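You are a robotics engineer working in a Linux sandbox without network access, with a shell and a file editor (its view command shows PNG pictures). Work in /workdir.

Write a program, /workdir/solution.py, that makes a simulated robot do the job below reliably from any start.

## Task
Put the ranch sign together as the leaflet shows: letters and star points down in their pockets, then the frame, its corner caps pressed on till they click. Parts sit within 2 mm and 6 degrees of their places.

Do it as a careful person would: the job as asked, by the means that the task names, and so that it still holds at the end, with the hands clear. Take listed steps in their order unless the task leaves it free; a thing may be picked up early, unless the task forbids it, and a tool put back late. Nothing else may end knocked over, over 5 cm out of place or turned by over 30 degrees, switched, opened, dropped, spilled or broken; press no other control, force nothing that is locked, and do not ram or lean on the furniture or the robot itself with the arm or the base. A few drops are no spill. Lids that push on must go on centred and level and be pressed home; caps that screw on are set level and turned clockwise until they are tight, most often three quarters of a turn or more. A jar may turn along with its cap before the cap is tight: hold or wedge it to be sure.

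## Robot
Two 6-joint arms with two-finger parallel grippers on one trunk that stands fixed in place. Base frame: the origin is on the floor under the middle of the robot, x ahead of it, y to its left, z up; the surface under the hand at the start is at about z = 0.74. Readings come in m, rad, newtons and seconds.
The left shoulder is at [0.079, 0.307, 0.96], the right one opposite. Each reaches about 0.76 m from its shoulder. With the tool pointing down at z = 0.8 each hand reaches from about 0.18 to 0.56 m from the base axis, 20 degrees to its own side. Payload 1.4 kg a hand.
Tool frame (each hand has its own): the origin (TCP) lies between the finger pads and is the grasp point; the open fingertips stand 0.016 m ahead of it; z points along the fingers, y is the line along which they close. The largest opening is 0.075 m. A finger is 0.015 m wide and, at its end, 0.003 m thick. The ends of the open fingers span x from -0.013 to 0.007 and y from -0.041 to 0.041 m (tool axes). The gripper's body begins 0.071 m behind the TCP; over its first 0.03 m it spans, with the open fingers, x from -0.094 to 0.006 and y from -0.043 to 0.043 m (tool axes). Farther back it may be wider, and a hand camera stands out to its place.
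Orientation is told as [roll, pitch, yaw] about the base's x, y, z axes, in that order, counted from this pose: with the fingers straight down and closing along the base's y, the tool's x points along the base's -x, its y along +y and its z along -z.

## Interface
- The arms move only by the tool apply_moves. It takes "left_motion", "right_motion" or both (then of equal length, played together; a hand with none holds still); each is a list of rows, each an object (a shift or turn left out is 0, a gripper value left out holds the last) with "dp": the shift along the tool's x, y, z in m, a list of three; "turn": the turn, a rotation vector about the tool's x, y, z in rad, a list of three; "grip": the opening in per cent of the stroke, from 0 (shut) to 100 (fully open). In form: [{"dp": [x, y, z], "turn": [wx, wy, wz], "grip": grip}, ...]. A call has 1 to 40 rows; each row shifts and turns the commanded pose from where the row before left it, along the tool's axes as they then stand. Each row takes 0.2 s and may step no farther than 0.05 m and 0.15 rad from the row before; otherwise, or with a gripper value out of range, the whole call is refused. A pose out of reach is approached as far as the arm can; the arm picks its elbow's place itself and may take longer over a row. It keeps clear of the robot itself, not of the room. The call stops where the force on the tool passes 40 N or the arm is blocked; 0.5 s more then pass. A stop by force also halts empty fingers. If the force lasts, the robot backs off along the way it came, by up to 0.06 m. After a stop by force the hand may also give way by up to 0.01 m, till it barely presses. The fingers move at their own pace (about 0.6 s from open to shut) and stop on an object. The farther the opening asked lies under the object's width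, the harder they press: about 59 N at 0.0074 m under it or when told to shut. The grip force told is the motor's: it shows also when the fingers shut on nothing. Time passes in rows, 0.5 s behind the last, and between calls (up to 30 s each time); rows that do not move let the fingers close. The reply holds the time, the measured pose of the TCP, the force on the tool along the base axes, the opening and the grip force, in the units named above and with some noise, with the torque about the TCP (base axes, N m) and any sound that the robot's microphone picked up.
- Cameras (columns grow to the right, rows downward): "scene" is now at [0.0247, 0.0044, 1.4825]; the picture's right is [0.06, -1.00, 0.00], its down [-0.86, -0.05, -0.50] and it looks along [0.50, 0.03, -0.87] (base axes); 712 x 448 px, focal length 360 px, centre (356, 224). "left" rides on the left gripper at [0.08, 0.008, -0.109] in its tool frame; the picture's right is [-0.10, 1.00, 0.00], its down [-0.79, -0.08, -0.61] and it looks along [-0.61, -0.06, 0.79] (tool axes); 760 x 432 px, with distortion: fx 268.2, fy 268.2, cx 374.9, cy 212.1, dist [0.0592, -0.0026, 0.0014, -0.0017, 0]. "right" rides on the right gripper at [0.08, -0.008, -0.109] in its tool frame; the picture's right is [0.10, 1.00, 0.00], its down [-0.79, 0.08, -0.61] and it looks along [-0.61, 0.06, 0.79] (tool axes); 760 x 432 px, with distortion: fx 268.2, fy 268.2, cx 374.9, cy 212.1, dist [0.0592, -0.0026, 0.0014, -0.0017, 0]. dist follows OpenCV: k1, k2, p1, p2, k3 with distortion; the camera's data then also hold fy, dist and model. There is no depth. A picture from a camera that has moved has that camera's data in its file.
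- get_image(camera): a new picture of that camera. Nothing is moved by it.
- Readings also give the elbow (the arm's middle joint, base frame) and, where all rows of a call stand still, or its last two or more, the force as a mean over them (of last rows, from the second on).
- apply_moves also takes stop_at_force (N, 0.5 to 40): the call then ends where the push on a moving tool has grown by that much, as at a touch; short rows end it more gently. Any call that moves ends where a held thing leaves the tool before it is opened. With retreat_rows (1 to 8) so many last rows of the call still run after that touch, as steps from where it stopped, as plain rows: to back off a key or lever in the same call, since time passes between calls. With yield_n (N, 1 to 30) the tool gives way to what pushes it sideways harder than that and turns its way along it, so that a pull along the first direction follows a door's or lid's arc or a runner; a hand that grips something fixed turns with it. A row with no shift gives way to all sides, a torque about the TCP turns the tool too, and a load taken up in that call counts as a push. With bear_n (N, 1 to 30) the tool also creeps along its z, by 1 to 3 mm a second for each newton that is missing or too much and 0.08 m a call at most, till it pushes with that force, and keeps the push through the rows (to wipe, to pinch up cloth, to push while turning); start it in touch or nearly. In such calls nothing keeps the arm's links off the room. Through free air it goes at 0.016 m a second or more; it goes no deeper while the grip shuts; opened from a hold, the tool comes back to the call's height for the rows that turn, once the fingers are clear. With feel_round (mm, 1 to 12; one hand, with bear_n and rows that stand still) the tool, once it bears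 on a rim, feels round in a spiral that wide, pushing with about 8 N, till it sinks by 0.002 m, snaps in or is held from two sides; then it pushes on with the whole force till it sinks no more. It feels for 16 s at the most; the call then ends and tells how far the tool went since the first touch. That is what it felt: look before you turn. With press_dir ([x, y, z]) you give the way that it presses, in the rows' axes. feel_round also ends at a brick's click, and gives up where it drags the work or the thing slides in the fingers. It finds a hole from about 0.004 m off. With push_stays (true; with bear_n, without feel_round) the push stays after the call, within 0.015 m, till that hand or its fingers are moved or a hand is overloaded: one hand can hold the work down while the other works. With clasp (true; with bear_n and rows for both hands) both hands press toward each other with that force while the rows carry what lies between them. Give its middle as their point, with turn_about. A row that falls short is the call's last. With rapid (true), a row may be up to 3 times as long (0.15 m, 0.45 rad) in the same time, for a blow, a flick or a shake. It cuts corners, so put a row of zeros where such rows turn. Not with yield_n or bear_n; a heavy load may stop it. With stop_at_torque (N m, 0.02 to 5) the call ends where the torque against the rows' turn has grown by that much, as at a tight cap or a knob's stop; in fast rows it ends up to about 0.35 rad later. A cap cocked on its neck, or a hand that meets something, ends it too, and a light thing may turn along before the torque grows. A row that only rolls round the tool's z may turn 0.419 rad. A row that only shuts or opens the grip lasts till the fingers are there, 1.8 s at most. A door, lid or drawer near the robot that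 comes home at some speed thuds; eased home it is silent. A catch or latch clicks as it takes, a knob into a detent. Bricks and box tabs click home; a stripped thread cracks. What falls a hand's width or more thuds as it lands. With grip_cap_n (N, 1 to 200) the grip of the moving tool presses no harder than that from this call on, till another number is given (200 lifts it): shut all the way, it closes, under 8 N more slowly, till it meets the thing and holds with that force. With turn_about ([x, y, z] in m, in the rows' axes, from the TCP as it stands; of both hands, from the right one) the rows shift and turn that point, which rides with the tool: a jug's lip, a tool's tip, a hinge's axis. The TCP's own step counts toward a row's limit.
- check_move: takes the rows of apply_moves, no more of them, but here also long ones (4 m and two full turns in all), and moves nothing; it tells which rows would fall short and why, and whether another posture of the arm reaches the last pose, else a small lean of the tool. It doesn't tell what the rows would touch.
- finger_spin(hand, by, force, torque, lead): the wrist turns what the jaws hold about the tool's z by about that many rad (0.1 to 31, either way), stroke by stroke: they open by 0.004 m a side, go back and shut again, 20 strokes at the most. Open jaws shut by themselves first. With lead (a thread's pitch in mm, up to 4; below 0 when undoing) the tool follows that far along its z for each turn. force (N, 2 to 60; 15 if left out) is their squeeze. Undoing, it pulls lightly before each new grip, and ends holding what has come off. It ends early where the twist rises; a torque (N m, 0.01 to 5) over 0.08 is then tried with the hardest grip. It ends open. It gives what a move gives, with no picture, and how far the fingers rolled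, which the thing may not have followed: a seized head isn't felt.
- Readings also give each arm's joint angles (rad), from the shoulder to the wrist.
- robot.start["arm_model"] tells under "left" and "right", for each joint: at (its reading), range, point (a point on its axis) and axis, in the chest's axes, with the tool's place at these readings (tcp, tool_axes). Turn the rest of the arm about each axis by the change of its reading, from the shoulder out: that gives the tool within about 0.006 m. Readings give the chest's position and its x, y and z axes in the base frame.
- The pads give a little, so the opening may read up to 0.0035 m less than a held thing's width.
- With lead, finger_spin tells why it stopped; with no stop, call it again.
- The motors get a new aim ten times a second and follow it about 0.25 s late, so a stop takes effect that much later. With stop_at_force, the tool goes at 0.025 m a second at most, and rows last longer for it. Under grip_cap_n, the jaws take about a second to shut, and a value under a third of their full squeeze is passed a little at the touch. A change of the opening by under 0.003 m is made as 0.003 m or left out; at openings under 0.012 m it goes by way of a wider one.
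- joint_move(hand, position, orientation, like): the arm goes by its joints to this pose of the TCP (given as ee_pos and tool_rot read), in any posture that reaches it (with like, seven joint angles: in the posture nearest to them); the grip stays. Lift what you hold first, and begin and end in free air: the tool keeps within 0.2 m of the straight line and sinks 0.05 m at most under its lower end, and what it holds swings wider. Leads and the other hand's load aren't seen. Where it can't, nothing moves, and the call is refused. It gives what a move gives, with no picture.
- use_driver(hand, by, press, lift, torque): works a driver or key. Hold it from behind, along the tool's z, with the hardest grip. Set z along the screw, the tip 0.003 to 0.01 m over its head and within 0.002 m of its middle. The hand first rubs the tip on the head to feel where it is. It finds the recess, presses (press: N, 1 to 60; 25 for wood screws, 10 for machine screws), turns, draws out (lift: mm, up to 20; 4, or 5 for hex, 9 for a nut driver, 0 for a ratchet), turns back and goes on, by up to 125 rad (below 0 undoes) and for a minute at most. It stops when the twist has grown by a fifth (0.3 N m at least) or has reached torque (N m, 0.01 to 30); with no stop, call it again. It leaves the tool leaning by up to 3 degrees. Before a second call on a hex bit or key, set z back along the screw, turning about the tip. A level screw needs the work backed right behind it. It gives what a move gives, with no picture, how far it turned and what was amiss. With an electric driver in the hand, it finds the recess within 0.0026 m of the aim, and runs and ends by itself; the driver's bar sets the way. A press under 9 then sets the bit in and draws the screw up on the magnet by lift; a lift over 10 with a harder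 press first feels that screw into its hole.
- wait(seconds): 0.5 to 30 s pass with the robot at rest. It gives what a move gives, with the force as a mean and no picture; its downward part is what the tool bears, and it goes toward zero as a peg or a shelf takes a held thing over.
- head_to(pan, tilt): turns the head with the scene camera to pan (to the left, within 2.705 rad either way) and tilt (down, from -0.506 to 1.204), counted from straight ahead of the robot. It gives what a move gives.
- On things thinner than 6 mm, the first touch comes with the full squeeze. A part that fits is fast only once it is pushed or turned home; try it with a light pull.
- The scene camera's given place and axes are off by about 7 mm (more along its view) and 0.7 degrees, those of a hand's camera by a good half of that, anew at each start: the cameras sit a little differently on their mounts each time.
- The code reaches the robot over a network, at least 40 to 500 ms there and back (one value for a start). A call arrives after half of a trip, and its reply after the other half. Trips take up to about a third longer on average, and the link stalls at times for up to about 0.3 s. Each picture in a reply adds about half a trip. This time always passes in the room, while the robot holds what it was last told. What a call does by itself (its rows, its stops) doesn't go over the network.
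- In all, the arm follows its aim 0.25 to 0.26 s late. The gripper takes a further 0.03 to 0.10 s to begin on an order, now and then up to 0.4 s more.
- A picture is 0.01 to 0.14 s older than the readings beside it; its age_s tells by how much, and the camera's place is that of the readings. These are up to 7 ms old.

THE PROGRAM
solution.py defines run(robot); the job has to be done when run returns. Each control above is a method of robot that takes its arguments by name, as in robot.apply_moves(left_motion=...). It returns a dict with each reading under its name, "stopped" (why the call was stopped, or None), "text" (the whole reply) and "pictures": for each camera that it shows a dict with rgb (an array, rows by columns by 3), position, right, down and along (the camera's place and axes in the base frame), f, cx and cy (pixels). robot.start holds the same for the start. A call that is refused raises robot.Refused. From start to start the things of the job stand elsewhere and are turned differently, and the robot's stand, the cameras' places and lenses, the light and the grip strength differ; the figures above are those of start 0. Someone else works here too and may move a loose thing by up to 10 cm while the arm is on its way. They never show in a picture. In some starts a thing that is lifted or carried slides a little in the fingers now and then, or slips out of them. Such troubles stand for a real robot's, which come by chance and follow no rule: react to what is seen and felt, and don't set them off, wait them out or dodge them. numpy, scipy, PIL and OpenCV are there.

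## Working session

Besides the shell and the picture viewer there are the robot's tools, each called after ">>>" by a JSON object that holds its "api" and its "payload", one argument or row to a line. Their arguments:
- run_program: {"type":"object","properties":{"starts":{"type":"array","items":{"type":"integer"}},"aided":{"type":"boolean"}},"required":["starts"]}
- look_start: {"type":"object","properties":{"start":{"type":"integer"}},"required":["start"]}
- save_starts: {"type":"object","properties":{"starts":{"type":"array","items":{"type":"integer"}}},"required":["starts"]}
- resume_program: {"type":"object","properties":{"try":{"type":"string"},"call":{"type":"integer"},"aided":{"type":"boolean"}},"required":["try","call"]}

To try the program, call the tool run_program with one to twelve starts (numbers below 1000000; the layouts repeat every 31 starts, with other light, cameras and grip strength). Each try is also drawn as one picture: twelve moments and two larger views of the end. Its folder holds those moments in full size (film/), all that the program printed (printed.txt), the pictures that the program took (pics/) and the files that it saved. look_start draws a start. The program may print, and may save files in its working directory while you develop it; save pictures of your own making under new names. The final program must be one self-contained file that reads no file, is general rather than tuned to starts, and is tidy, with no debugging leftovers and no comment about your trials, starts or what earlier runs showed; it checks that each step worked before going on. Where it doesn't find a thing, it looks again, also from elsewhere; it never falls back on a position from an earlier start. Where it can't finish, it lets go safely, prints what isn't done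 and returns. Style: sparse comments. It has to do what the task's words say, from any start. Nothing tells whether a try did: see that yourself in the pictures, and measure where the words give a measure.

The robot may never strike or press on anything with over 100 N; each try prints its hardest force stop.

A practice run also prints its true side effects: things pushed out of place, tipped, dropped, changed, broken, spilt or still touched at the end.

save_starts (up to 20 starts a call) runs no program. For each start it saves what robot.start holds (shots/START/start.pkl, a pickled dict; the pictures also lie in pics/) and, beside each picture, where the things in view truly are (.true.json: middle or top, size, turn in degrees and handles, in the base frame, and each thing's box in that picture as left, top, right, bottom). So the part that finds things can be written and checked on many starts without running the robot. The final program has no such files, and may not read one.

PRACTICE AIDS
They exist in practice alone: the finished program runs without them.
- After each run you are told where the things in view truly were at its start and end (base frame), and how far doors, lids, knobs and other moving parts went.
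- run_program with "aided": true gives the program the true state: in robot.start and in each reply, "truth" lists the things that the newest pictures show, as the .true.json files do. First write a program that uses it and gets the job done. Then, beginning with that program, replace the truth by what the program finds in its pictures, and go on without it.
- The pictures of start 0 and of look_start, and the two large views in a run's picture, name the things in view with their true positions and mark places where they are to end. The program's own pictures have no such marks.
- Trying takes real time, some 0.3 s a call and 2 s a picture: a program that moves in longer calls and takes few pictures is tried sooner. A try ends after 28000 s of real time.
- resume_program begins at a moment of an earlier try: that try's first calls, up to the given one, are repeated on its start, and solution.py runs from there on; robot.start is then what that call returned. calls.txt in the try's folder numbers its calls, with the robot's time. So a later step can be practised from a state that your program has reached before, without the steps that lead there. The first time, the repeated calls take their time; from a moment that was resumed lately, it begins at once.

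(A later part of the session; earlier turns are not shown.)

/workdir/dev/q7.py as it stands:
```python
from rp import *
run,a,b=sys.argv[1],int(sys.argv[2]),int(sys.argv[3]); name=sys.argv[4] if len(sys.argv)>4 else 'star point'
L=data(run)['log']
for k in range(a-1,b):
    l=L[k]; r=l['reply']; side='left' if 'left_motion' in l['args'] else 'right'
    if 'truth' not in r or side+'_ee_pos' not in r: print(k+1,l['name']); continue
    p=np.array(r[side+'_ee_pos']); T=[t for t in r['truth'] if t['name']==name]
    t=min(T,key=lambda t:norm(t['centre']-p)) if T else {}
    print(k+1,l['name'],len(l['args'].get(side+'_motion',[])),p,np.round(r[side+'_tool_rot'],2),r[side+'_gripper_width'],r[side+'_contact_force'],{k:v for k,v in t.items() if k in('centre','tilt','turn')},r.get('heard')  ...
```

```bash
cd /workdir/dev; python q3.py 021_start69 right 272 277; python q3.py 021_start69 right 319 324; python q3.py 021_start69 left 170 181;  python rp.py "[('021_start69',[47,275,322,175])]" "n=2,scale=.85,board=False"; python q7.py 021_start69 44 52 'wooden a letter' | cut -c1-200
```

```text
272 apply 18 pos [ 0.676 -0.206  0.807] q [ 0.15  1.11  0.94  0.39 -0.    0.04] dq [  4.  14.  15. -15.  -5.   1.] dp [ -3.   1. -12.] max [0.32 1.12 1.73 0.86 0.03 0.04] 0.028 ['stops so far: 1, the hardest at 40 N']
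274 apply 9 pos [ 0.727 -0.203  0.818] q [ 0.08  1.32  0.56  0.43  0.34 -0.31] dq [ -5.   6.   5.   2.   9. -11.] dp [-2. -2. -6.] max [0.15 1.33 0.91 0.46 0.35 0.32] 0.006 ['stops so far: 1, the hardest at 40 N']
276 apply 19 pos [ 0.336 -0.402  1.103] q [-0.37 -0.39  1.81  0.93  0.02  0.01] dq [-4. -7. 31. -2. -3.  7.] dp [ -4.   0. -10.] max [0.37 1.33 1.84 0.92 0.34 0.3 ] 0.005 ['stops so far: 1, the hardest at 40 N']
277 joint 0 pos [ 0.335 -0.4    1.096] q [-0.36 -0.39  1.83  0.92  0.02  0.01] dq [ 1.  1.  4. -4.  0. -0.] dp [ 0.  0. -1.] max   ['stops so far: 1, the hardest at 40 N']
319 apply 16 pos [ 0.642 -0.233  0.805] q [ 0.11  0.94  1.28  0.22 -0.    0.04] dq [ 6. 21. -5. -0. -4.  0.] dp [ -2.   3. -10.] max [0.32 0.96 1.77 0.85 0.01 0.04] 0.063 ['stops so far: 2, the hardest at 40 N']
321 apply 12 pos [ 0.696 -0.234  0.823] q [ 0.02  1.28  0.55  0.67  0.47 -0.6 ] dq [ -4.  50. -83.  44.   9. -10.] dp [ 2. -2. -5.] max [0.11 1.35 1.26 0.74 0.48 0.61] 0.002 ['stops so far: 2, the hardest at 40 N']
323 apply 18 pos [ 0.333 -0.4    1.099] q [-0.36 -0.4   1.82  0.93  0.02  0.  ] dq [-4. -3. 16.  0. -3.  8.] dp [-2. -0. -5.] max [0.37 1.26 1.84 0.93 0.47 0.6 ] 0.005 ['stops so far: 2, the hardest at 40 N']
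171 apply 26 pos [ 0.478 -0.141  0.807] q [-0.75  1.2   0.71  0.7  -0.37  0.57] dq [ -4.  16. -18.   7.  -6.   9.] dp [-2. -2. -4.] max [0.75 1.22 0.76 1.13 0.37 1.6 ] 0.012 
172 joint 0 pos [ 0.481 -0.142  0.816] q [-0.75  1.2   0.68  0.72 -0.37  0.57] dq [-2.  5. -4. -3.  0.  3.] dp [ 0. -1. -1.] max   
174 apply 6 pos [ 0.479 -0.147  0.768] q [-0.75  1.3   0.68  0.64 -0.4   0.63] dq [-3. 10.  0. -8. -9. 10.] dp [-2. -2. -5.] max [0.75 1.31 0.7  0.69 0.4  0.64] 0.012 
176 apply 6 pos [ 0.479 -0.148  0.772] q [-0.75  1.28  0.69  0.64 -0.4   0.64] dq [ -2.   6.  11. -11.  -5.   5.] dp [-2. -0. -6.] max [0.75 1.29 0.7  0.66 0.41 0.64] 0.013 
177 apply 6 pos [ 0.478 -0.145  0.764] q [-0.75  1.28  0.72  0.61 -0.4   0.63] dq [ -2.  10. -21.  18.   5.  -3.] dp [-0. -0. -0.] max [0.75 1.29 0.7  0.66 0.39 0.63] 0.013 
178 apply 6 pos [ 0.479 -0.147  0.778] q [-0.75  1.28  0.67  0.66 -0.4   0.63] dq [-3. 15. -1. -5.  3.  3.] dp [-2. -0. -8.] max [0.75 1.3  0.69 0.67 0.4  0.64] 0.012 
179 apply 31 pos [0.288 0.488 1.086] q [ 0.68 -0.35  1.81  0.94  0.01 -0.01] dq [10. -8.  9.  9.  2. -1.] dp [-5.  0. -2.] max [0.76 1.23 1.82 0.95 0.39 0.64] 0.007 
44 get_image
45 apply_moves 15 [0.2865 0.4867 1.0856] [ 0.   -0.73  0.7 ] 0.0418 [1.4, -0.9, 0.3] {'centre': [0.439, -0.409, 0.749], 'tilt': 0} 
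46 apply_moves 12 [ 0.4511 -0.428   0.8155] [ 0.09 -0.39 -1.38] 0.0548 [-1.5, 0.5, 0.3] {'centre': [0.414, -0.428, 0.749], 'tilt': 0} 
47 get_image
48 apply_moves 12 [ 0.3393 -0.4028  1.104 ] [ 0.03 -0.8  -0.38] 0.0548 [0.9, 0.2, 1.2] {'centre': [0.361, -0.465, 0.749], 'tilt': 0} 
49 head_to 0 [ 0.3393 -0.4028  1.1039] [ 0.03 -0.8  -0.38] 0.0548 [0.7, 0.6, 1.1] {'centre': [0.361, -0.465, 0.749], 'tilt': 0} 
50 get_image
51 apply_moves 10 [ 0.3409 -0.4679  0.8192] [-0.01 -0.08 -0.55] 0.0747 [-0.1, 0.3, 0.0] {'centre': [0.361, -0.465, 0.749], 'tilt': 0} 
52 get_image
```

View /workdir/view/a.png

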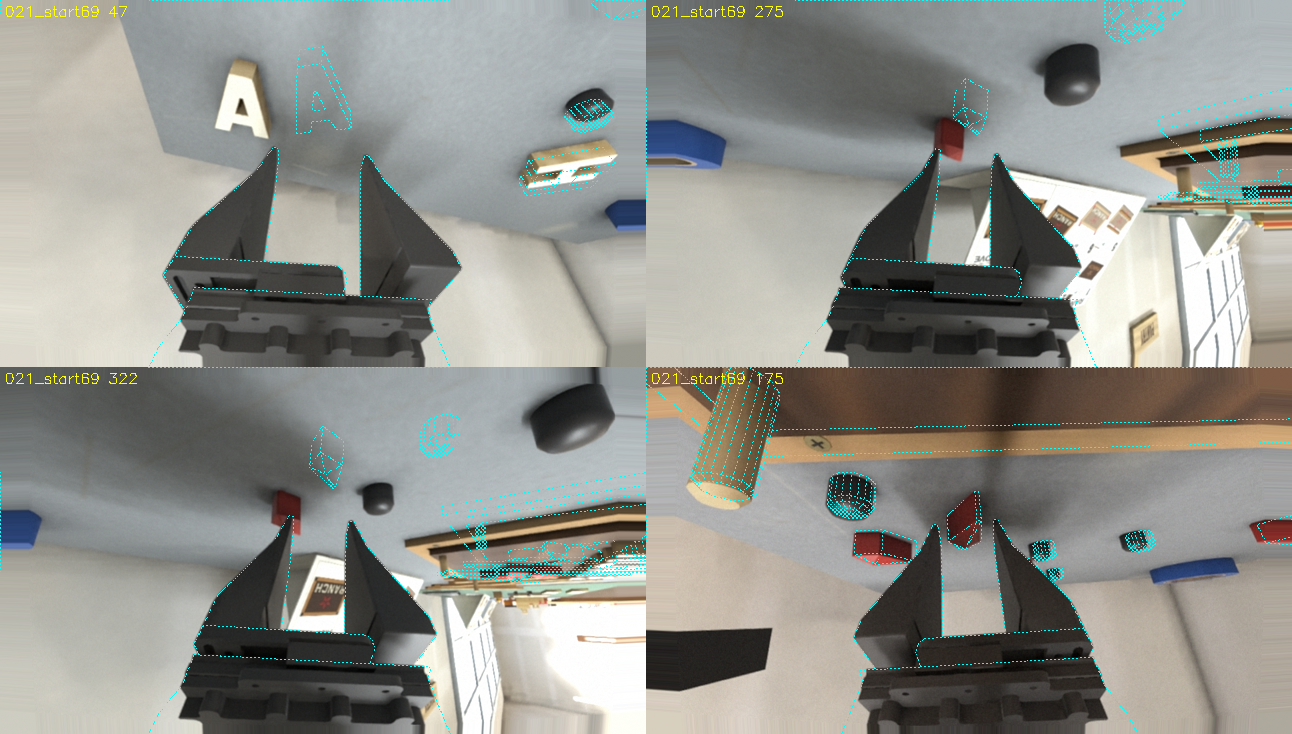

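```bash
cd /workdir; wc -l src/*.py; cat src/a_geom.py src/e_arm.py
```

```text
    98 src/a_geom.py
    72 src/b_mesh.py
   142 src/c_parts.py
   221 src/d_view.py
   319 src/e_arm.py
   229 src/f_bench.py
   225 src/g_survey.py
   374 src/h_plan.py
   416 src/i_job.py
  2096 total
from collections import Counter
from contextlib import suppress
from itertools import product

import numpy as np
import cv2
from scipy.ndimage import gaussian_filter1d, maximum_filter1d
from scipy.spatial.transform import Rotation

cv2.setNumThreads(1)
MM = 0.001
DEG = np.pi / 180


# ---------------------------------------------------------------- poses

def rx(a):
    c, s = np.cos(a), np.sin(a)
    return np.array([[1, 0, 0], [0, c, -s], [0, s, c]])


def ry(a):
    c, s = np.cos(a), np.sin(a)
    return np.array([[c, 0, s], [0, 1, 0], [-s, 0, c]])


def rz(a):
    c, s = np.cos(a), np.sin(a)
    return np.array([[c, -s, 0], [s, c, 0], [0, 0, 1]])


def pose(R=None, p=(0, 0, 0)):
    T = np.eye(4)
    if R is not None:
        T[:3, :3] = R
    T[:3, 3] = p
    return T


def shift(x=0.0, y=0.0, z=0.0):
    return pose(None, (x, y, z))


def flat(x, y, z, yaw):
    return pose(rz(yaw), (x, y, z))


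def inv(T):
    return pose(T[:3, :3].T, -T[:3, :3].T @ T[:3, 3])


def apply(T, X):
    return np.asarray(X) @ T[:3, :3].T + T[:3, 3]


def to_pose(v):
    return pose(cv2.Rodrigues(np.array(v[3:], float))[0], v[:3])


def to_vec(T):
    return np.r_[T[:3, 3], Rotation.from_matrix(T[:3, :3]).as_rotvec()]


def tidy(T):
    u, _, v = np.linalg.svd(T[:3, :3])
    return pose(u @ v, T[:3, 3])


def between(A, B, part):
    return A @ to_pose(part * to_vec(inv(A) @ B))


def yaw_of(T):
    return np.arctan2(T[1, 0] - T[0, 1], T[0, 0] + T[1, 1])


def tilt_of(T):
    return np.arccos(np.clip(T[2, 2], -1, 1))


def wrap(a, period=2 * np.pi):
    return (a + period / 2) % period - period / 2


def norm(v):
    return float(np.linalg.norm(v))


def spread(x, y, z, tilt_x, tilt_y, yaw):
    """A pose's uncertainty, given in mm and degrees."""
    return np.array([x * MM, y * MM, z * MM, tilt_x * DEG, tilt_y * DEG, yaw * DEG])


def carried(sigma, T):
    """The covariance of a pose T that rides on a frame with this uncertainty."""
    A = np.kron(np.eye(2), T[:3, :3].T)
    A[:3, 3:] = T[:3, :3].T @ np.cross(np.eye(3), T[:3, 3]).T
    return A * sigma ** 2 @ A.T


# ---------------------------------------------------------------- arms

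DOWN = np.diag([-1.0, 1, -1])
UPPER, FORE, BEND, WRIST = 0.264, np.hypot(0.245, 0.06), np.arctan2(0.06, 0.245), 0.074
GRIP = np.array([0.044, 0, 0.1663])
JOINT_LOW = np.array([-1.9, -1.5, 0.0, -1.53, -1.53, -2.05])
JOINT_HIGH = np.array([1.9, 2.05, 2.75, 1.53, 1.53, 2.05])
STROKE, CEILING = 0.075, 0.795


def tool(p, heading=0.0, lean=0.0, bank=0.0):
    return pose(rz(heading) @ rx(bank) @ ry(-lean) @ DOWN, p)


def forward(q):
    """The tool's pose seen from the shoulder, and gravity's torque on each joint."""
    a, s, e, w, v, r = q
    pitch = np.pi - s - e - w
    elbow = UPPER * np.sin(s)
    wrist = elbow + FORE * np.sin(s + e - BEND)
    hub = np.array([0.02 + wrist + WRIST * np.sin(pitch), 0,
                    UPPER * np.cos(s) + FORE * np.cos(s + e - BEND) - WRIST * np.cos(pitch)])
    link = ry(-pitch)
    R = link @ rx(v) @ DOWN @ rz(r)
    arm = R @ (0.009, 0, 0.056)
    hand, twist = hub[0] - 0.02 + arm[0], np.array([-arm[1], arm[0], 0])
    load = 9.8 * np.array([0, 0.65 * elbow + 0.55 * (elbow + wrist) + 1.3 * hand,
                           0.55 * (wrist - elbow) + 1.3 * (hand - elbow), 1.3 * (hand - wrist),
                           1.3 * twist @ link[:, 0], 1.3 * twist @ R[:, 2]])
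    return pose(rz(a) @ R, rz(a) @ (hub + R @ GRIP)), load


def backward(T):
    """Joint angles for tool poses seen from the shoulder, and how much reach is left (m)."""
    R = T[..., :3, :3]
    x, y, z = np.moveaxis(T[..., :3, 3] - R @ GRIP, -1, 0)
    a = np.arctan2(y, x)
    c, s = np.cos(a)[..., None], np.sin(a)[..., None]
    out, side = c * R[..., 0, :] + s * R[..., 1, :], c * R[..., 1, :] - s * R[..., 0, :]
    pitch = np.arctan2(out[..., 2], -R[..., 2, 2])
    x, z = np.hypot(x, y) - 0.02 - WRIST * np.sin(pitch), z + WRIST * np.cos(pitch)
    fold = np.arccos(np.clip((x * x + z * z - UPPER ** 2 - FORE ** 2) / (2 * UPPER * FORE), -1, 1))
    lift = np.arctan2(x, z) - np.arctan2(FORE * np.sin(fold), UPPER + FORE * np.cos(fold))
    q = [a, lift, fold + BEND, np.pi - pitch - lift - fold - BEND, np.arcsin(side[..., 2].clip(-1, 1)),
         np.arctan2(side[..., 0], side[..., 1])]
    return np.stack(q, -1), UPPER + FORE - np.hypot(x, z)


class Trouble(Exception):
    """A step that went wrong."""


class Link:
    """The robot and its newest readings."""

    def __init__(self, robot):
        self.robot, self.now, self.clicked = robot, robot.start, False

    def call(self, name, **args):
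        try:
            self.now = getattr(self.robot, name)(**args)
        except self.robot.Refused as refusal:
            raise Trouble(refusal) from None
        self.clicked |= any(word in str(self.now.get("heard")) for word in ("snap", "click"))
        return self.now

    def picture(self, camera):
        return View(self.robot.get_image(camera=camera)["pictures"][camera])


class Body:
    """Where an arm truly is, given its joint readings: a Kalman filter fed by the hand's camera.

    The state holds joint offsets, joint flex, the shoulder's place, the lens's place on the hand,
    a remainder that holds only near the present posture, and the place of the part to be taken.
    """

    FLEX = np.array([0, 0.0005, 0.001, 0.008, 0.008, 0.008])
    REST = spread(0.7, 0.7, 0.7, 0.2, 0.2, 0.2)
    NOISE = spread(0.12, 0.12, 0.12, 0.04, 0.04, 0.04)

    def __init__(self, sign):
        self.shoulder, self.lens = np.array([0.06, 0.3 * sign, 0.96]), lens_place(sign)
        self.z = np.r_[np.zeros(6), self.FLEX, np.zeros(18)]
        self.P = np.diag(np.r_[np.full(6, 0.03), 0.7 * self.FLEX + 1e-6, 0.012, 0.012, 0.001,
                               spread(2.3, 2.3, 4.5, 0.25, 0.25, 0.25), self.REST, np.ones(3)] ** 2)
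        self.q, self.spot = np.zeros(6), np.eye(4)

    def hand(self, q, z=None):
        z = self.z if z is None else z
        T = forward(q + z[:6] + z[6:12] * forward(q)[1])[0]
        T[:3, 3] += self.shoulder + z[12:15]
        return T @ to_pose(z[21:27])

    def mount(self, z=None):
        return self.lens @ to_pose((self.z if z is None else z)[15:21])

    def camera(self, z=None):
        return self.hand(self.q, z) @ self.mount(z)

    def mark(self, T, sigma):
        self.spot, self.z[27:], self.P[27:], self.P[:, 27:] = T, 0, 0, 0
        self.P[27:, 27:] = np.diag(sigma[[0, 1, 5]] ** 2)

    def marked(self, z=None):
        x, y, yaw = (self.z if z is None else z)[27:]
        return self.spot @ flat(x, y, 0, yaw)

    def rough(self, T):
        """Readings and spare reach for any number of true tool poses."""
        q, slack = backward(shift(*-(self.shoulder + self.z[12:15])) @ T @ inv(to_pose(self.z[21:27])))
        return q - self.z[:6], slack

    def readings(self, T):
        q = aim = self.rough(T)[0]
        for _ in range(2):
            q = aim - self.z[6:12] * forward(q)[1]
        return q

    def arrive(self, q):
        keep = np.exp(-norm(q - self.q) / 0.8)
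        fade = np.r_[np.ones(21), np.full(6, keep), np.ones(3)]
        self.q, self.z, self.P = q, self.z * fade, self.P * np.outer(fade, fade)
        self.P[21:27, 21:27] += np.diag((1 - keep ** 2) * self.REST ** 2 + self.NOISE ** 2)

    def slopes(self, seen):
        """How the pose that seen(state) gives changes with the state."""
        back = inv(seen(self.z))
        return np.array([to_vec(back @ seen(self.z + d)) for d in 1e-5 * np.eye(len(self.z))]).T / 1e-5

    def doubt(self, seen):
        J = self.slopes(seen)
        return J @ self.P @ J.T

    def learn(self, seen, found, noise):
        before = self.z
        for _ in range(3):
            J = self.slopes(seen)
            gain = self.P @ J.T @ np.linalg.inv(J @ self.P @ J.T + noise)
            miss = to_vec(inv(seen(self.z)) @ found)
            self.z = before + gain @ (miss + J @ (self.z - before))
            if norm(miss) < 0.01:
                break
        self.P = self.P - gain @ J @ self.P
        self.P = (self.P + self.P.T) / 2


class Arm:
    """Moves one arm between true poses. The motors' aim leads each joint by its friction and its load."""

    FRICTION = np.array([4.3, 3, 1.5, 3, 5.5, 5.5]) * 0.001
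    DRAG = np.array([0, 1.42, 1.35, 4.7, 0, 0]) * 0.001
    SAG = np.array([0, -0.2, -0.55, -1.2, 0, 0]) * 0.001
    STIFFNESS = np.array([80.0, 80, 80, 10, 10, 10])

    def __init__(self, link, side):
        self.link, self.side, self.sign = link, side, 1 if side == "left" else -1
        self.body, self.held, self.grasp, self.taken = Body(self.sign), None, None, None
        self.take_readings()
        self.rest()

    def rest(self):
        self.aim = self.goal = self.body.q
        self.told, self.play, self.load, self.trim = forward(self.aim)[0], np.zeros(6), np.zeros(6), (0, 0)

    def reading(self, name):
        return self.link.now[self.side + "_" + name]

    def take_readings(self):
        R = Rotation.from_euler("xyz", self.reading("tool_rot")).as_matrix() @ DOWN
        self.body.arrive(backward(pose(R, self.reading("ee_pos") - self.body.shoulder))[0])
        self.width = self.reading("gripper_width")

    @property
    def at(self):
        return self.body.hand(self.body.q)

    def picture(self):
        view = self.link.picture(self.side)
        self.body.arrive(backward(shift(*-self.body.shoulder) @ view.told @ inv(self.body.lens))[0])
        return view

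    def send(self, aims, opening=None, **options):
        """Plays joint aims, a row each."""
        rows = []
        for aim in aims:
            A, B = self.told, forward(aim)[0]
            step = to_vec(inv(A) @ B)
            n = int(max(norm(step[:3]) / 0.049, norm(step[3:]) / 0.148)) + 1
            for k in range(1, n + 1):
                step = to_vec(inv(self.told) @ between(A, B, k / n)).round(4)
                rows.append({"dp": step[:3].tolist(), "turn": step[3:].tolist()})
                self.told = self.told @ to_pose(step)
            self.aim = aim
        if opening is not None:
            rows[0]["grip"] = float(np.clip(100 * opening / STROKE, 0, 100))
        for k in range(0, len(rows), 40):
            stopped = self.link.call("apply_moves", **{self.side + "_motion": rows[k:k + 40]}, **options)["stopped"]
            self.take_readings()
            if stopped:
                self.rest()
                raise Trouble(stopped)

    def follow(self, path, loads=None, opening=None, trim=(0, 0), **options):
        """Goes through these joint readings, with these torques to spare for what the hand pushes on."""
        aims = []
        for q, load in zip(path, np.zeros((len(path), 6)) if loads is None else loads):
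            self.play, self.goal, self.load = np.clip(self.play + (q - self.goal) / 0.001, -1, 1), q, load
            weight = forward(q)[1]
            friction = self.FRICTION + self.DRAG * np.abs(weight - load) + trim[1]
            aims.append(q + trim[0] + self.SAG * weight + self.play * friction + load / self.STIFFNESS)
        self.trim = trim
        self.send(aims + aims[-1:], opening, **options)
        keep_rest(self, len(path))  #DEV

    def line(self, A, B, pace):
        """Readings along a straight line, slowing toward its end."""
        w = to_vec(inv(A) @ B)
        n = int(np.ceil(max(norm(w[:3]) / pace, norm(w[3:]) / 0.13, 1e-6)))
        parts = list(np.arange(1, n + 1) / n)
        if norm(w[:3]) > 0.008:
            parts[-1:] = [1 - 0.35 / n, 1]
        return [self.body.readings(between(A, B, s)) for s in parts]

    def go(self, T, pace=0.015, **options):
        self.follow(self.line(self.at, T, pace), **options)

    def settle(self, T):
        """Comes down to T once more, allowing for where the joints came to rest; load and friction share the blame."""
        half, self.goal = (self.goal - self.body.q) / 2, self.body.q
        path = [self.body.readings(shift(z=z) @ T) for z in (0.006, 0.007, 0.004, 0.0015, 0)]
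        self.follow(path, trim=(self.trim[0] + half, self.trim[1] + half * self.play))

    def land(self, T, point):
        """Brings this point of the tool to where it is at the pose T, and tells how far off it stays."""
        for k in range(4):
            miss = apply(self.at, point) - apply(T, point)
            note('miss', (miss * 1e3).round(1), end=' ')  #DEV
            if k == 3 or norm(miss) < 0.0024 + 0.0005 * k:
                return norm(miss)
            if miss[2] > 0.005:
                above = shift(z=miss[2] + 0.004) @ T
                self.go(above)
                self.settle(above)
                self.go(T, trim=self.trim)
            else:
                self.settle(T)

    def work(self, steps, **options):
        """Plays steps of (rows, the tool's pose, a force to push with, the point of the tool that pushes)."""
        path, loads, last, before = [], [], self.body.hand(self.goal), self.load
        for rows, T, force, point in steps:
            q = self.body.readings(T)
            moves = np.array([apply(self.body.hand(q + d), point) for d in 1e-5 * np.eye(6)])
            load = (moves - apply(self.body.hand(q), point)) @ force / 1e-5
            for s in np.arange(1, rows + 1) / rows:
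                path.append(self.body.readings(between(last, T, s)))
                loads.append(before + s * (load - before))
            last, before = T, load
        self.follow(path, loads, **options)

    def jump(self, T):
        """Goes by the robot's own joint move, which also sets its commanded pose anew."""
        aim = self.body.readings(T)
        told = forward(aim)[0]
        self.link.call("joint_move", hand=self.side, position=(told[:3, 3] + self.body.shoulder).tolist(),
                       orientation=Rotation.from_matrix(told[:3, :3] @ DOWN).as_euler("xyz").tolist())
        self.take_readings()
        self.rest()
        self.aim, self.goal, self.told = aim, aim, told

    def grip(self, opening, force=200):
        self.send([self.aim], opening, grip_cap_n=force)

    def travel(self, T, blocks, opening=None):
        """Rises, swings over by the joints and round what stands tall, and comes down at T."""
        body, here = self.body, self.at
        points = HAND_POINTS + HAND_OPENS * max(self.width, opening or 0)
        if self.held:
            points = np.vstack([points, apply(self.grasp, self.held.shape.V)])

        def lifted(A):
            return shift(z=max(0.0, CEILING - apply(A, points)[:, 2].min())) @ A

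        def swing(stops):
            poses = [stops[0]]
            for A, B in zip(stops, stops[1:]):
                a, b = body.readings(A), body.readings(B)
                n = int(np.ceil(max(norm(A[:3, 3] - B[:3, 3]) / 0.04, np.abs(b - a).max() / 0.12,
                                    norm(to_vec(inv(A) @ B)[3:]) / 0.13, 1)))
                poses += [lifted(body.hand(a + (b - a) * s)) for s in np.arange(1, n + 1) / n]
            X = np.array([apply(A, points) for A in poses])
            gaps = np.min([block.gap(X).min(1) for block in blocks if block.top > CEILING], 0)
            steps = np.arange(len(poses))
            wanted = np.minimum(np.minimum(gaps[0] + 0.004 * steps, gaps[-1] + 0.004 * steps[::-1]), 0.025)
            return 1000 * max((wanted - gaps).max() - 0.002, 0), poses

        start, end, rng = lifted(here), lifted(T), np.random.default_rng(0)
        tight, poses = swing([start, end])
        a, b = body.readings(start), body.readings(end)
        for k in range(80):
            if not tight and (k == 0 or k > 20):
                break
            via = body.hand(a + (b - a) * np.repeat(rng.random(2), 3))
            via = lifted(shift(*rng.uniform((-0.15, -0.1, 0), (0.08, 0.1, 0.06))) @ via)
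            if np.isfinite(strain(self, via)):
                tight, poses = min((tight, poses), swing([start, via, end]), key=lambda way: 3 * way[0] + len(way[1]))
        if k: note('(via', k, round(tight, 1), ')', end=' ')  #DEV
        path = self.line(here, start, 0.025) if start[2, 3] > here[2, 3] + MM else []
        path += [body.readings(A) for A in poses[1:-1] + [between(poses[-2], end, 0.65), end]]
        if end[2, 3] > T[2, 3] + MM:
            path += self.line(end, T, 0.02)
        self.follow(path, None, opening)
        off = to_vec(inv(T) @ self.at)
        if norm(off[:3]) > 0.008 or norm(off[3:]) > 0.03:
            note('(resync', mmdeg(inv(T) @ self.at), ')')  #DEV
            self.jump(T)
```

```bash
cd /workdir; cat src/i_job.py
```

```text
# ---------------------------------------------------------------- the job

STAGES = (LETTER_KINDS, [STAR], [SHORT], [LONG], [CAP])
PARKS = {"left": tool((0.28, 0.49, 1.08), 0.72, 0.7), "right": tool((0.33, -0.39, 1.08), -0.32, 0.7)}
HEAD_TURNS = ((0.0, 0.95), (0.25, 1.0), (-0.25, 0.9))
STILL = (0, 0, 0)
MISHAPS = (Trouble, ValueError, IndexError, cv2.error)


class Job:
    def __init__(self, robot):
        self.link = Link(robot)
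        self.arms = [Arm(self.link, side) for side in PARKS]
        self.bench, self.busy, self.last, self.stale = None, None, None, True
        self.ready, self.sour, self.setbacks = set(), Counter(), []

    def move_to(self, arm, T, opening=None):
        arm.travel(T, self.bench.blocks(arm.held), opening)

    def park(self):
        if self.busy:
            self.move_to(self.busy, PARKS[self.busy.side])
        self.busy = None

    def look(self):
        """Finds the loose parts anew with the head's camera. Those that have moved are doubted."""
        self.park()
        hands = [apply(arm.at, HAND_POINTS + HAND_OPENS * arm.width) for arm in self.arms]
        first, trusted = self.bench is None, []
        if not first:
            trusted = [p for p in self.bench.loose() if not p.doubted]
            self.bench.parts = [p for p in self.bench.parts if p.place is not None or p.sure]
        for pan, tilt in HEAD_TURNS:
            self.link.call("head_to", pan=pan, tilt=tilt)
            survey = Survey(self.link.picture("scene"), self.bench, hands)
            if survey.camera is not None:
                break
        else:
            raise Trouble("the board isn't in sight")
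        bench, found = survey.bench, survey.loose_parts()
        for part in found:
            part.doubted = not first and not any(alike(part, p) for p in trusted)
        bench.parts += found
        bench.others = survey.obstacles(bench.parts)
        self.bench, self.stale = bench, False
        note('look', bench.board[:2, 3], len(bench.parts), len(bench.others), bool(bench.leaflet), [(p.kind.name, round(float(p.score), 2), p.doubted) for p in found if p.score < 0.7 or p.doubted])  #DEV

    def search(self, kinds):
        """Looks over the table with the hands' cameras for parts that the head's camera doesn't show."""
        for arm in sorted(self.arms, key=lambda arm: arm is not self.busy):
            self.use(arm)
            for far, heading, lean in ((0.34, -0.5, 0), (0.38, 0.15, 0), (0.5, -0.2, 0.4)):
                spot = arm.body.shoulder + rz(heading * arm.sign) @ (far, 0, -0.03)
                self.move_to(arm, tool(spot, heading * arm.sign, lean), 0)
                sight = Sight(self.bench, arm)
                sight.board(1)
                hand = apply(arm.at, np.vstack([shape.V for shape in sight.hand]))
                found = Survey(sight.view, self.bench, [hand], arm.body.camera(), kinds).loose_parts()
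                note('search', [(p.kind.name, round(float(p.score), 2), p.T[:2, 3]) for p in found])  #DEV
                for part in found:
                    part.doubted = True
                self.bench.parts += found
                if found:
                    return
        self.bench.ruled_out, self.stale = [], True

    def examine(self, part):
        """Sees from close by how a doubted part lies, or rules it out."""
        used, guess = [], Part(part.kind, part.T)
        note('%.0f' % self.link.now['clock'], 'EXAMINE', part.kind.name, part.T[:2, 3], end=' ')  #DEV
        self.setbacks.append(guess)
        for _ in range(2):
            arm, T = viewpoint(self.bench, self.arms, self.busy, part.T[:3, 3], used)
            self.use(arm)
            self.move_to(arm, T, STROKE)
            sight = Sight(self.bench, arm)
            sight.board(1)
            if sight.recognise(part):
                note('is', ([part.kind.whole] + TUMBLED).index(part.kind), truth_of(part, part.T))  #DEV
                part.sure, part.doubted = True, False
                return
            part.kind, part.T, used = guess.kind, guess.T, [T]
        note('RULED OUT', truth_of(part, part.T))  #DEV
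        self.bench.parts.remove(part)
        self.bench.ruled_out.append(guess)
        self.stale = True

    def use(self, arm):
        """Lets this arm work; the first time, it looks at the board from several sides to learn where it is."""
        if self.busy is not arm:
            self.park()
        self.busy = arm
        if arm in self.ready:
            return
        way = (self.bench.board[:3, 3] - arm.body.shoulder)[:2]
        far, heading, seen = norm(way), np.arctan2(way[1], way[0]), 0
        for k, (short, most, z, turn, lean) in enumerate(((0.12, 0.42, 0.89, 0, 0), (0.05, 0.47, 0.84, 0.7, 0),
                                                          (0.05, 0.47, 0.84, -0.7, 0), (0, 0.58, 0.83, 0, 0.55))):
            spot = arm.body.shoulder[:2] + way / far * np.clip(far - short, 0.27, most)
            poses = np.array([tool((*spot, z), heading + turn * arm.sign, lean + more) for more in (0, 0.15, 0.3, 0.45)])
            self.move_to(arm, poses[np.argmin(strain(arm, poses, 0.012) + np.arange(4))])
            sight = Sight(self.bench, arm)
            if k == 0:
                sight.own_hand()
            seen += sight.board(8)
        note('calibrated', arm.side, seen)  #DEV
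        if seen < 3:
            raise Trouble("the hand's camera doesn't find the board")
        self.ready.add(arm)

    def find(self, arm, part, T, opening):
        """Goes to the tool pose T and finds the part from there."""
        self.move_to(arm, T, opening)
        sight = Sight(self.bench, arm)
        sight.board(1)
        start = part.T
        for loose in (5, 12):
            turn = bool(part.kind.period) * loose * 0.025 / max(part.kind.radius, 0.025) + 0.01
            arm.body.mark(start, spread(loose, loose, 0, 0, 0, turn))
            if sight.lying(part):
                return
        raise Trouble("the part isn't where it was")

    def lies_as_thought(self, move):
        """Looks at a tumbled part from where it is to be taken, which tells its sides apart best."""
        arm, part, lie = move.arm, move.part, move.part.kind
        self.move_to(arm, shift(z=RISE) @ move.start @ move.grasp.T, STROKE)
        sight = Sight(self.bench, arm)
        sight.board(1)
        if not sight.recognise(part):
            part.kind = lie
        return part.kind is lie

    def take(self, move):
        arm, part, grasp = move.arm, move.part, move.grasp
        part.T = move.start
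        gap = room(self.bench.blocks(part), np.array([part.T @ grasp.T]), grasp.width + 0.008)[0]
        self.find(arm, part, shift(z=RISE) @ part.T @ grasp.T, grasp.width + np.clip(0.006 + 2 * gap, 0.005, 0.014))
        arm.go(part.T @ grasp.T)
        Sight(self.bench, arm).lying(part)
        if arm.land(part.T @ grasp.T, apply(inv(grasp.T), grasp.pinch)) > 0.005:
            raise Trouble("the fingers don't get down round the part")
        for force in (12, 200):
            arm.grip(0, force)
            note('w%.1f' % ((arm.width - grasp.width) * 1e3), end=' ')  #DEV
            if not -0.004 - 0.003 * (part.kind in TUMBLED) < arm.width - grasp.width < (0.002 if force > 12 else 0.005):
                arm.grip(grasp.width + 0.01)
                raise Trouble("the fingers didn't close on the part")
        note()  #DEV
        arm.held, arm.grasp = part, grasp.squeezed(inv(arm.at) @ part.T)
        arm.taken, self.link.clicked = arm.grasp, False

    def hover(self, arm, T):
        """Brings the held part to T and measures it and the board from there."""
        T = T @ inv(arm.grasp)
        if norm((arm.at - T)[:2, 3]) < 0.02:
            arm.go(shift(z=T[2, 3] - arm.at[2, 3]) @ arm.at, 0.01)
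            arm.go(T)
        else:
            self.move_to(arm, T)
        if arm.width < 0.009:
            raise Trouble("the part has left the fingers")
        sight = Sight(self.bench, arm)
        sight.board()
        if arm.held.kind not in TUMBLED:
            sight.in_hand()

    def let_go(self, arm, T, spare):
        part, arm.held = arm.held, None
        part.T, part.sure = T, True
        arm.grip(arm.width + spare)
        if tilt_of(T) > 0.1:
            self.doubt(part)
            arm.go(shift(*WITHDRAWAL * T[:2, 2]) @ arm.body.hand(arm.goal), 0.004)
        arm.go(shift(z=RISE) @ arm.at, 0.012)

    def set_down(self, arm, T):
        self.hover(arm, shift(z=0.012) @ T)
        down, middle = shift(z=-0.001) @ T @ inv(arm.grasp), arm.grasp[:3, 3]
        arm.work([(4, down, STILL, middle), (3, down, (0, 0, -2.5), middle)])
        note('down', mmdeg(inv(T) @ arm.at @ arm.grasp))  #DEV
        self.let_go(arm, level(arm.at @ arm.grasp, T[2, 3]) if tilt_of(T) < 0.1 else T, 0.009)

    def doubt(self, part):
        part.sure, part.doubted, self.stale = False, True, True

    def seat(self, arm, goal, entry):
        """Dips one corner into the pocket, slides it home, lays the part level and wiggles it down."""
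        back, corner, middle = inv(arm.grasp), apply(arm.grasp, entry.point), arm.grasp[:3, 3]
        axes = goal[:3, :3] @ np.array([-entry.across, -entry.along, (0, 0, -1), np.cross(entry.across, (0, 0, 1))]).T
        home = (0, 0, -POCKET, 0)
        steps = [(5, (1, 1, -1, 1), (0, 0, 0, 0), corner), (2, (1, 1, -1.2, 1), (0, 0, 2.5, 0), corner),
                 (4, (0, 1, -2.5, 1), (3, 0.5, 2.5, 0), corner), (4, (0, 0, -4, 1), (1.5, 3.5, 3, 0), corner),
                 (5, (0, 0, -POCKET, 0.4), (2, 2, 4, 0), corner), (3, home, (0, 0, 5, 0), middle)]
        steps += [(2, (*home, yaw), (a, 0, 6, b), middle)
                  for yaw, a, b in ((2, -2.5, 0), (-2, 0, 2.5), (-2, 2.5, 0), (2, 0, -2.5))]
        steps += [(3, home, (0, 0, 1, 0), middle)]
        arm.work([(rows, goal @ entry.pose(*state) @ back, axes @ force, point) for rows, state, force, point in steps])
        note('end', mmdeg(inv(goal) @ arm.at @ arm.grasp), end=' ')  #DEV
        return (arm.at @ arm.grasp - goal)[2, 3] < (0.002 if arm.held.kind is STAR else 0.0032)

    def thread(self, arm, goal, entry):
        """Catches the pin with the part's near hole, then any other pin with its far hole, and sinks it."""
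        back, mouth, span = inv(arm.grasp), apply(arm.grasp, entry.point), -2 * entry.point[0]
        axes, link = goal[:3, :3] * (entry.way, 1, -1), self.link

        def play(steps, share=0.0):
            point = apply(arm.grasp, entry.point + (share * span, 0, 0))
            arm.work([(rows, goal @ entry.pose(*state) @ back, axes @ force, point) for rows, state, force in steps])
            note('(%.1f %.1f %.1f)' % tuple((apply(inv(goal) @ arm.at, mouth) - (entry.point[0], 0, entry.top)) * 1e3), end=' ')  #DEV
            return (apply(inv(goal) @ arm.at, mouth) - (0, 0, entry.top))[1:] / MM

        def wiggle(state, side, down, y=0.0):
            return [(1, state, (side * np.cos(a), side * np.sin(a) + y, down)) for a in np.arange(1, 9) * np.pi / 4]

        for y in (0, 2.2, -2.2):
            side, touch = play([(3, (-3.5, y, 4, 1), STILL)] * bool(y) + [(5, (-3.5, y, -2.5, 1), STILL)])
            y, low = y + 0.5 * (y - side), min(touch, 0) - 6
            level_off = (1.5, y, low, 0.4 * bool(span))
            steps = [(1, (-3.5, y, touch, 1), (0, 0, 1.8)), (6, (5, y, touch - 1.2, 1), (1.5, 0, 1.8)),
                     (4, level_off, (1.5, 0, 2.5))] + wiggle(level_off, 1.5, 2.5) + [(1, level_off, (0, 0, 1.5))]
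            sunk = play(steps)[1]
            if sunk < min(touch - 3.2, -3.5) or sunk < -6 or link.clicked:
                break
        else:
            play([(3, (0, 0, 3, 0.5), STILL)])
            return link.clicked
        if not span:
            for force in (12, 20, 28):
                if not link.clicked:
                    play([(4, (0, 0, -8.5, 0), (0, 0, force)), (1, (0, 0, -8.5, 0), (0, 0, force))])
            play([(3, (0, 0, -8.5, 0), (0, 0, 1))])
            if not link.clicked:
                play([(3, (0, 0, -4, 0), STILL)])
            return link.clicked
        end = (0, 0, -entry.depth, 0)
        outward = np.sign(axes[:, 1] @ (goal - self.bench.board)[:3, 3])
        for swing in (0.011, -0.015):
            play([(rows, (0, 0, -7, 0, k * swing / span), (0, 0, 1.5)) for rows, k in ((4, 0), (4, 1), (9, -1), (4, 0))], 0.3)
            play([(6, end, (0, 0, 1.5))] + 2 * wiggle(end, 3, 2.5, outward) + [(2, end, (0, 0, 1))], 0.3)
            off = inv(goal) @ arm.at @ arm.grasp
            note('end', mmdeg(off), end=' ')  #DEV
            if off[2, 3] < entry.top - entry.point[2] - entry.depth * MM + 0.0035:
                return True
        return False

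    def fit_in(self, move):
        arm, part, goal = move.arm, move.part, move.end
        for k in range(3):
            entry = move.entries[k % len(move.entries)]
            note('  try', ENTRIES[part.kind].index(entry), end=' ')  #DEV
            self.hover(arm, goal @ entry.hover)
            clicked = part.kind is CAP and self.link.clicked
            if clicked or (self.seat if isinstance(entry, Entry) else self.thread)(arm, goal, entry):
                note('HOME')  #DEV
                part.place = move.place
                self.let_go(arm, goal, 0.005)
                if part.kind is not CAP and not self.shows_home(arm, [part]):
                    self.inspect([part])
                note('  LEFT', part.place is not None, truth_of(part, goal))  #DEV
                return
            note('FAIL')  #DEV
        raise Trouble("the part doesn't go in")

    def shows_home(self, arm, parts):
        """Those of these placed parts that the hand's camera shows flat down in their places."""
        sight = Sight(self.bench, arm)
        arm.body.P[21:27, 21:27] += np.diag(spread(1, 1, 1, 0.3, 0.3, 0.3) ** 2)
        sight.board()
        home = []
        for part in parts:
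            rise, part.shown = sight.rise(part)
            if rise < (0.003 if part.kind in RAILS else 0.0023):
                home.append(part)
        return home

    def inspect(self, parts):
        """Looks at each end of these placed parts; what doesn't show home from two sides is loose again."""
        spots = [(p, apply(p.T, (x, 0, 0))) for p in parts
                 for x in ((-0.8 * p.kind.radius, 0.8 * p.kind.radius) if p.kind in RAILS else (0,))]
        doubted = []
        while spots:
            part, point = spots[0]
            arm, T = viewpoint(self.bench, self.arms, self.busy, point, [T for p, T in doubted if p is part])
            self.use(arm)
            self.move_to(arm, T, STROKE)
            near = [spot for spot in spots if norm(spot[1] - point) < 0.065]
            home = self.shows_home(arm, {p for p, _ in near})
            note('inspected', part.kind.name, len(home), len(near))  #DEV
            spots = [s for s in spots if not (s[0] in home and any(s is n for n in near))]
            if part not in home:
                doubted.append((part, T))
                if sum(p is part for p, _ in doubted) == 2:
                    note('LOOSE', part.kind.name, truth_of(part, part.T))  #DEV
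                    part.T, part.place, part.doubted = part.shown, None, True
                    spots = [s for s in spots if s[0] is not part]

    def put_down(self, move):
        """Gets rid of a part that is still in the hand."""
        arm, part = move.arm, move.part
        try:
            if part.kind is CAP and self.link.clicked:
                part.place = move.place
                self.let_go(arm, move.end, 0.005)
            elif arm.width > move.grasp.width - 0.007:
                planner = Planner(self.bench, self.arms, part, self.sour)
                way = planner.refuge(np.where([hold == (arm, move.grasp) for hold in planner.holds], 0, np.inf))
                self.set_down(arm, way[1] if way else move.start)
        except MISHAPS:
            arm.grip(move.grasp.width + 0.01)
        finally:
            arm.held = None

    def carry(self, move):
        arm, part = move.arm, move.part
        note('%.0f' % self.link.now['clock'], part.kind.name, arm.side, 'lean', round(move.grasp.lean / DEG), 'to', move.place, end=' ')  #DEV
        self.use(arm)
        try:
            if part.kind in TUMBLED and not self.lies_as_thought(move):
                note('OTHER LIE')  #DEV
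                return
            self.take(move)
            if move.place is None:
                self.set_down(arm, move.end)
            else:
                self.fit_in(move)
            self.last = part
        except MISHAPS:
            note('\nTROUBLE', *mishap())  #DEV
            self.sour[arm, move.grasp] += 2
            if arm.held:
                self.put_down(move)
            if part.place is None:
                self.doubt(part)
            self.stale = True

    def draw(self, drag):
        arm, part, tip = drag.arm, drag.part, drag.point
        note('%.0f' % self.link.now['clock'], 'DRAG', part.kind.name, arm.side, round(tilt_of(drag.hand @ pose(DOWN)) / DEG), part.T[:2, 3], drag.touch * 1e3, end=' ')  #DEV
        self.use(arm)
        try:
            self.find(arm, part, shift(z=0.035) @ drag.start, 0)
            arm.go(shift(z=0.01) @ drag.start)
            Sight(self.bench, arm).lying(part)
            note('over', (apply(arm.at, tip) - apply(drag.start, tip)) * 1e3, end=' ')  #DEV
            down = np.array([0, 0, -2.0])
            arm.work([(4, drag.start, STILL, tip), (2, drag.start, down, tip)])
            note('on', (apply(arm.at, tip) - apply(drag.start, tip)) * 1e3, end=' ')  #DEV
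            Sight(self.bench, arm)  #DEV
            arm.work([(14, drag.stroke @ drag.start, down - drag.out, tip)])
            note('off', (apply(arm.at, tip) - apply(drag.start, tip)) * 1e3)  #DEV
            Sight(self.bench, arm)  #DEV
            arm.go(shift(*RISE * np.array([0, 0, 1]) + 0.004 * drag.out) @ arm.at, 0.012)
        finally:
            self.doubt(part)

    def advance(self, kinds):
        """Takes one step with the handiest loose part of these kinds."""
        bench = self.bench
        tried = {p: sum(alike(p, spot) for spot in self.setbacks) for p in bench.loose(kinds)}
        parts = sorted(tried, key=lambda p: (tried[p] // 3, p is not self.last, p.T[2, 3] < FACE_Z - 0.01,
                                             KINDS.index(p.kind.whole), norm((p.T - bench.board)[:2, 3])))
        for part in parts:
            if part.doubted:
                return self.examine(part)
            move = tried[part] % 5 != 4 and Planner(bench, self.arms, part, self.sour).best()
            if move:
                return self.carry(move)
        for part in parts:
            drag = best_drag(bench, self.arms, part)
            if drag:
                return self.draw(drag)
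        for part in parts:
            self.doubt(part)
        if not parts:
            self.search(kinds)

    def complete(self, kinds):
        """Works till all parts of these kinds show home."""
        checked, self.stale = False, True
        for _ in range(8 * sum(len(kind.places) for kind in kinds) + 12):
            try:
                if self.stale:
                    self.look()
                if self.bench.lacking(kinds):
                    checked = False
                    self.advance(kinds)
                elif checked or kinds == [CAP]:
                    return True
                else:
                    self.inspect([p for kind in kinds for p in self.bench.placed(kind).values()])
                    checked = True
            except MISHAPS:
                note('\nTROUBLE!', *mishap())  #DEV
                self.stale = True
        return False

    def run(self):
        for arm in self.arms:
            try:
                arm.jump(PARKS[arm.side])
            except Trouble:
                arm.go(PARKS[arm.side], 0.04)
        done = all(self.complete(kinds) for kinds in dev_stages(STAGES))
        for _ in range(3):
            with suppress(*MISHAPS):
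                self.park()
        if not done:
            lacking = Counter(kind.name for kind in (self.bench.lacking(KINDS) if self.bench else KINDS))
            print("Not done. Still to be placed:", ", ".join(f"{name} x{n}" for name, n in lacking.items()) or "none, but unchecked")


def run(robot):
    Job(robot).run()
```

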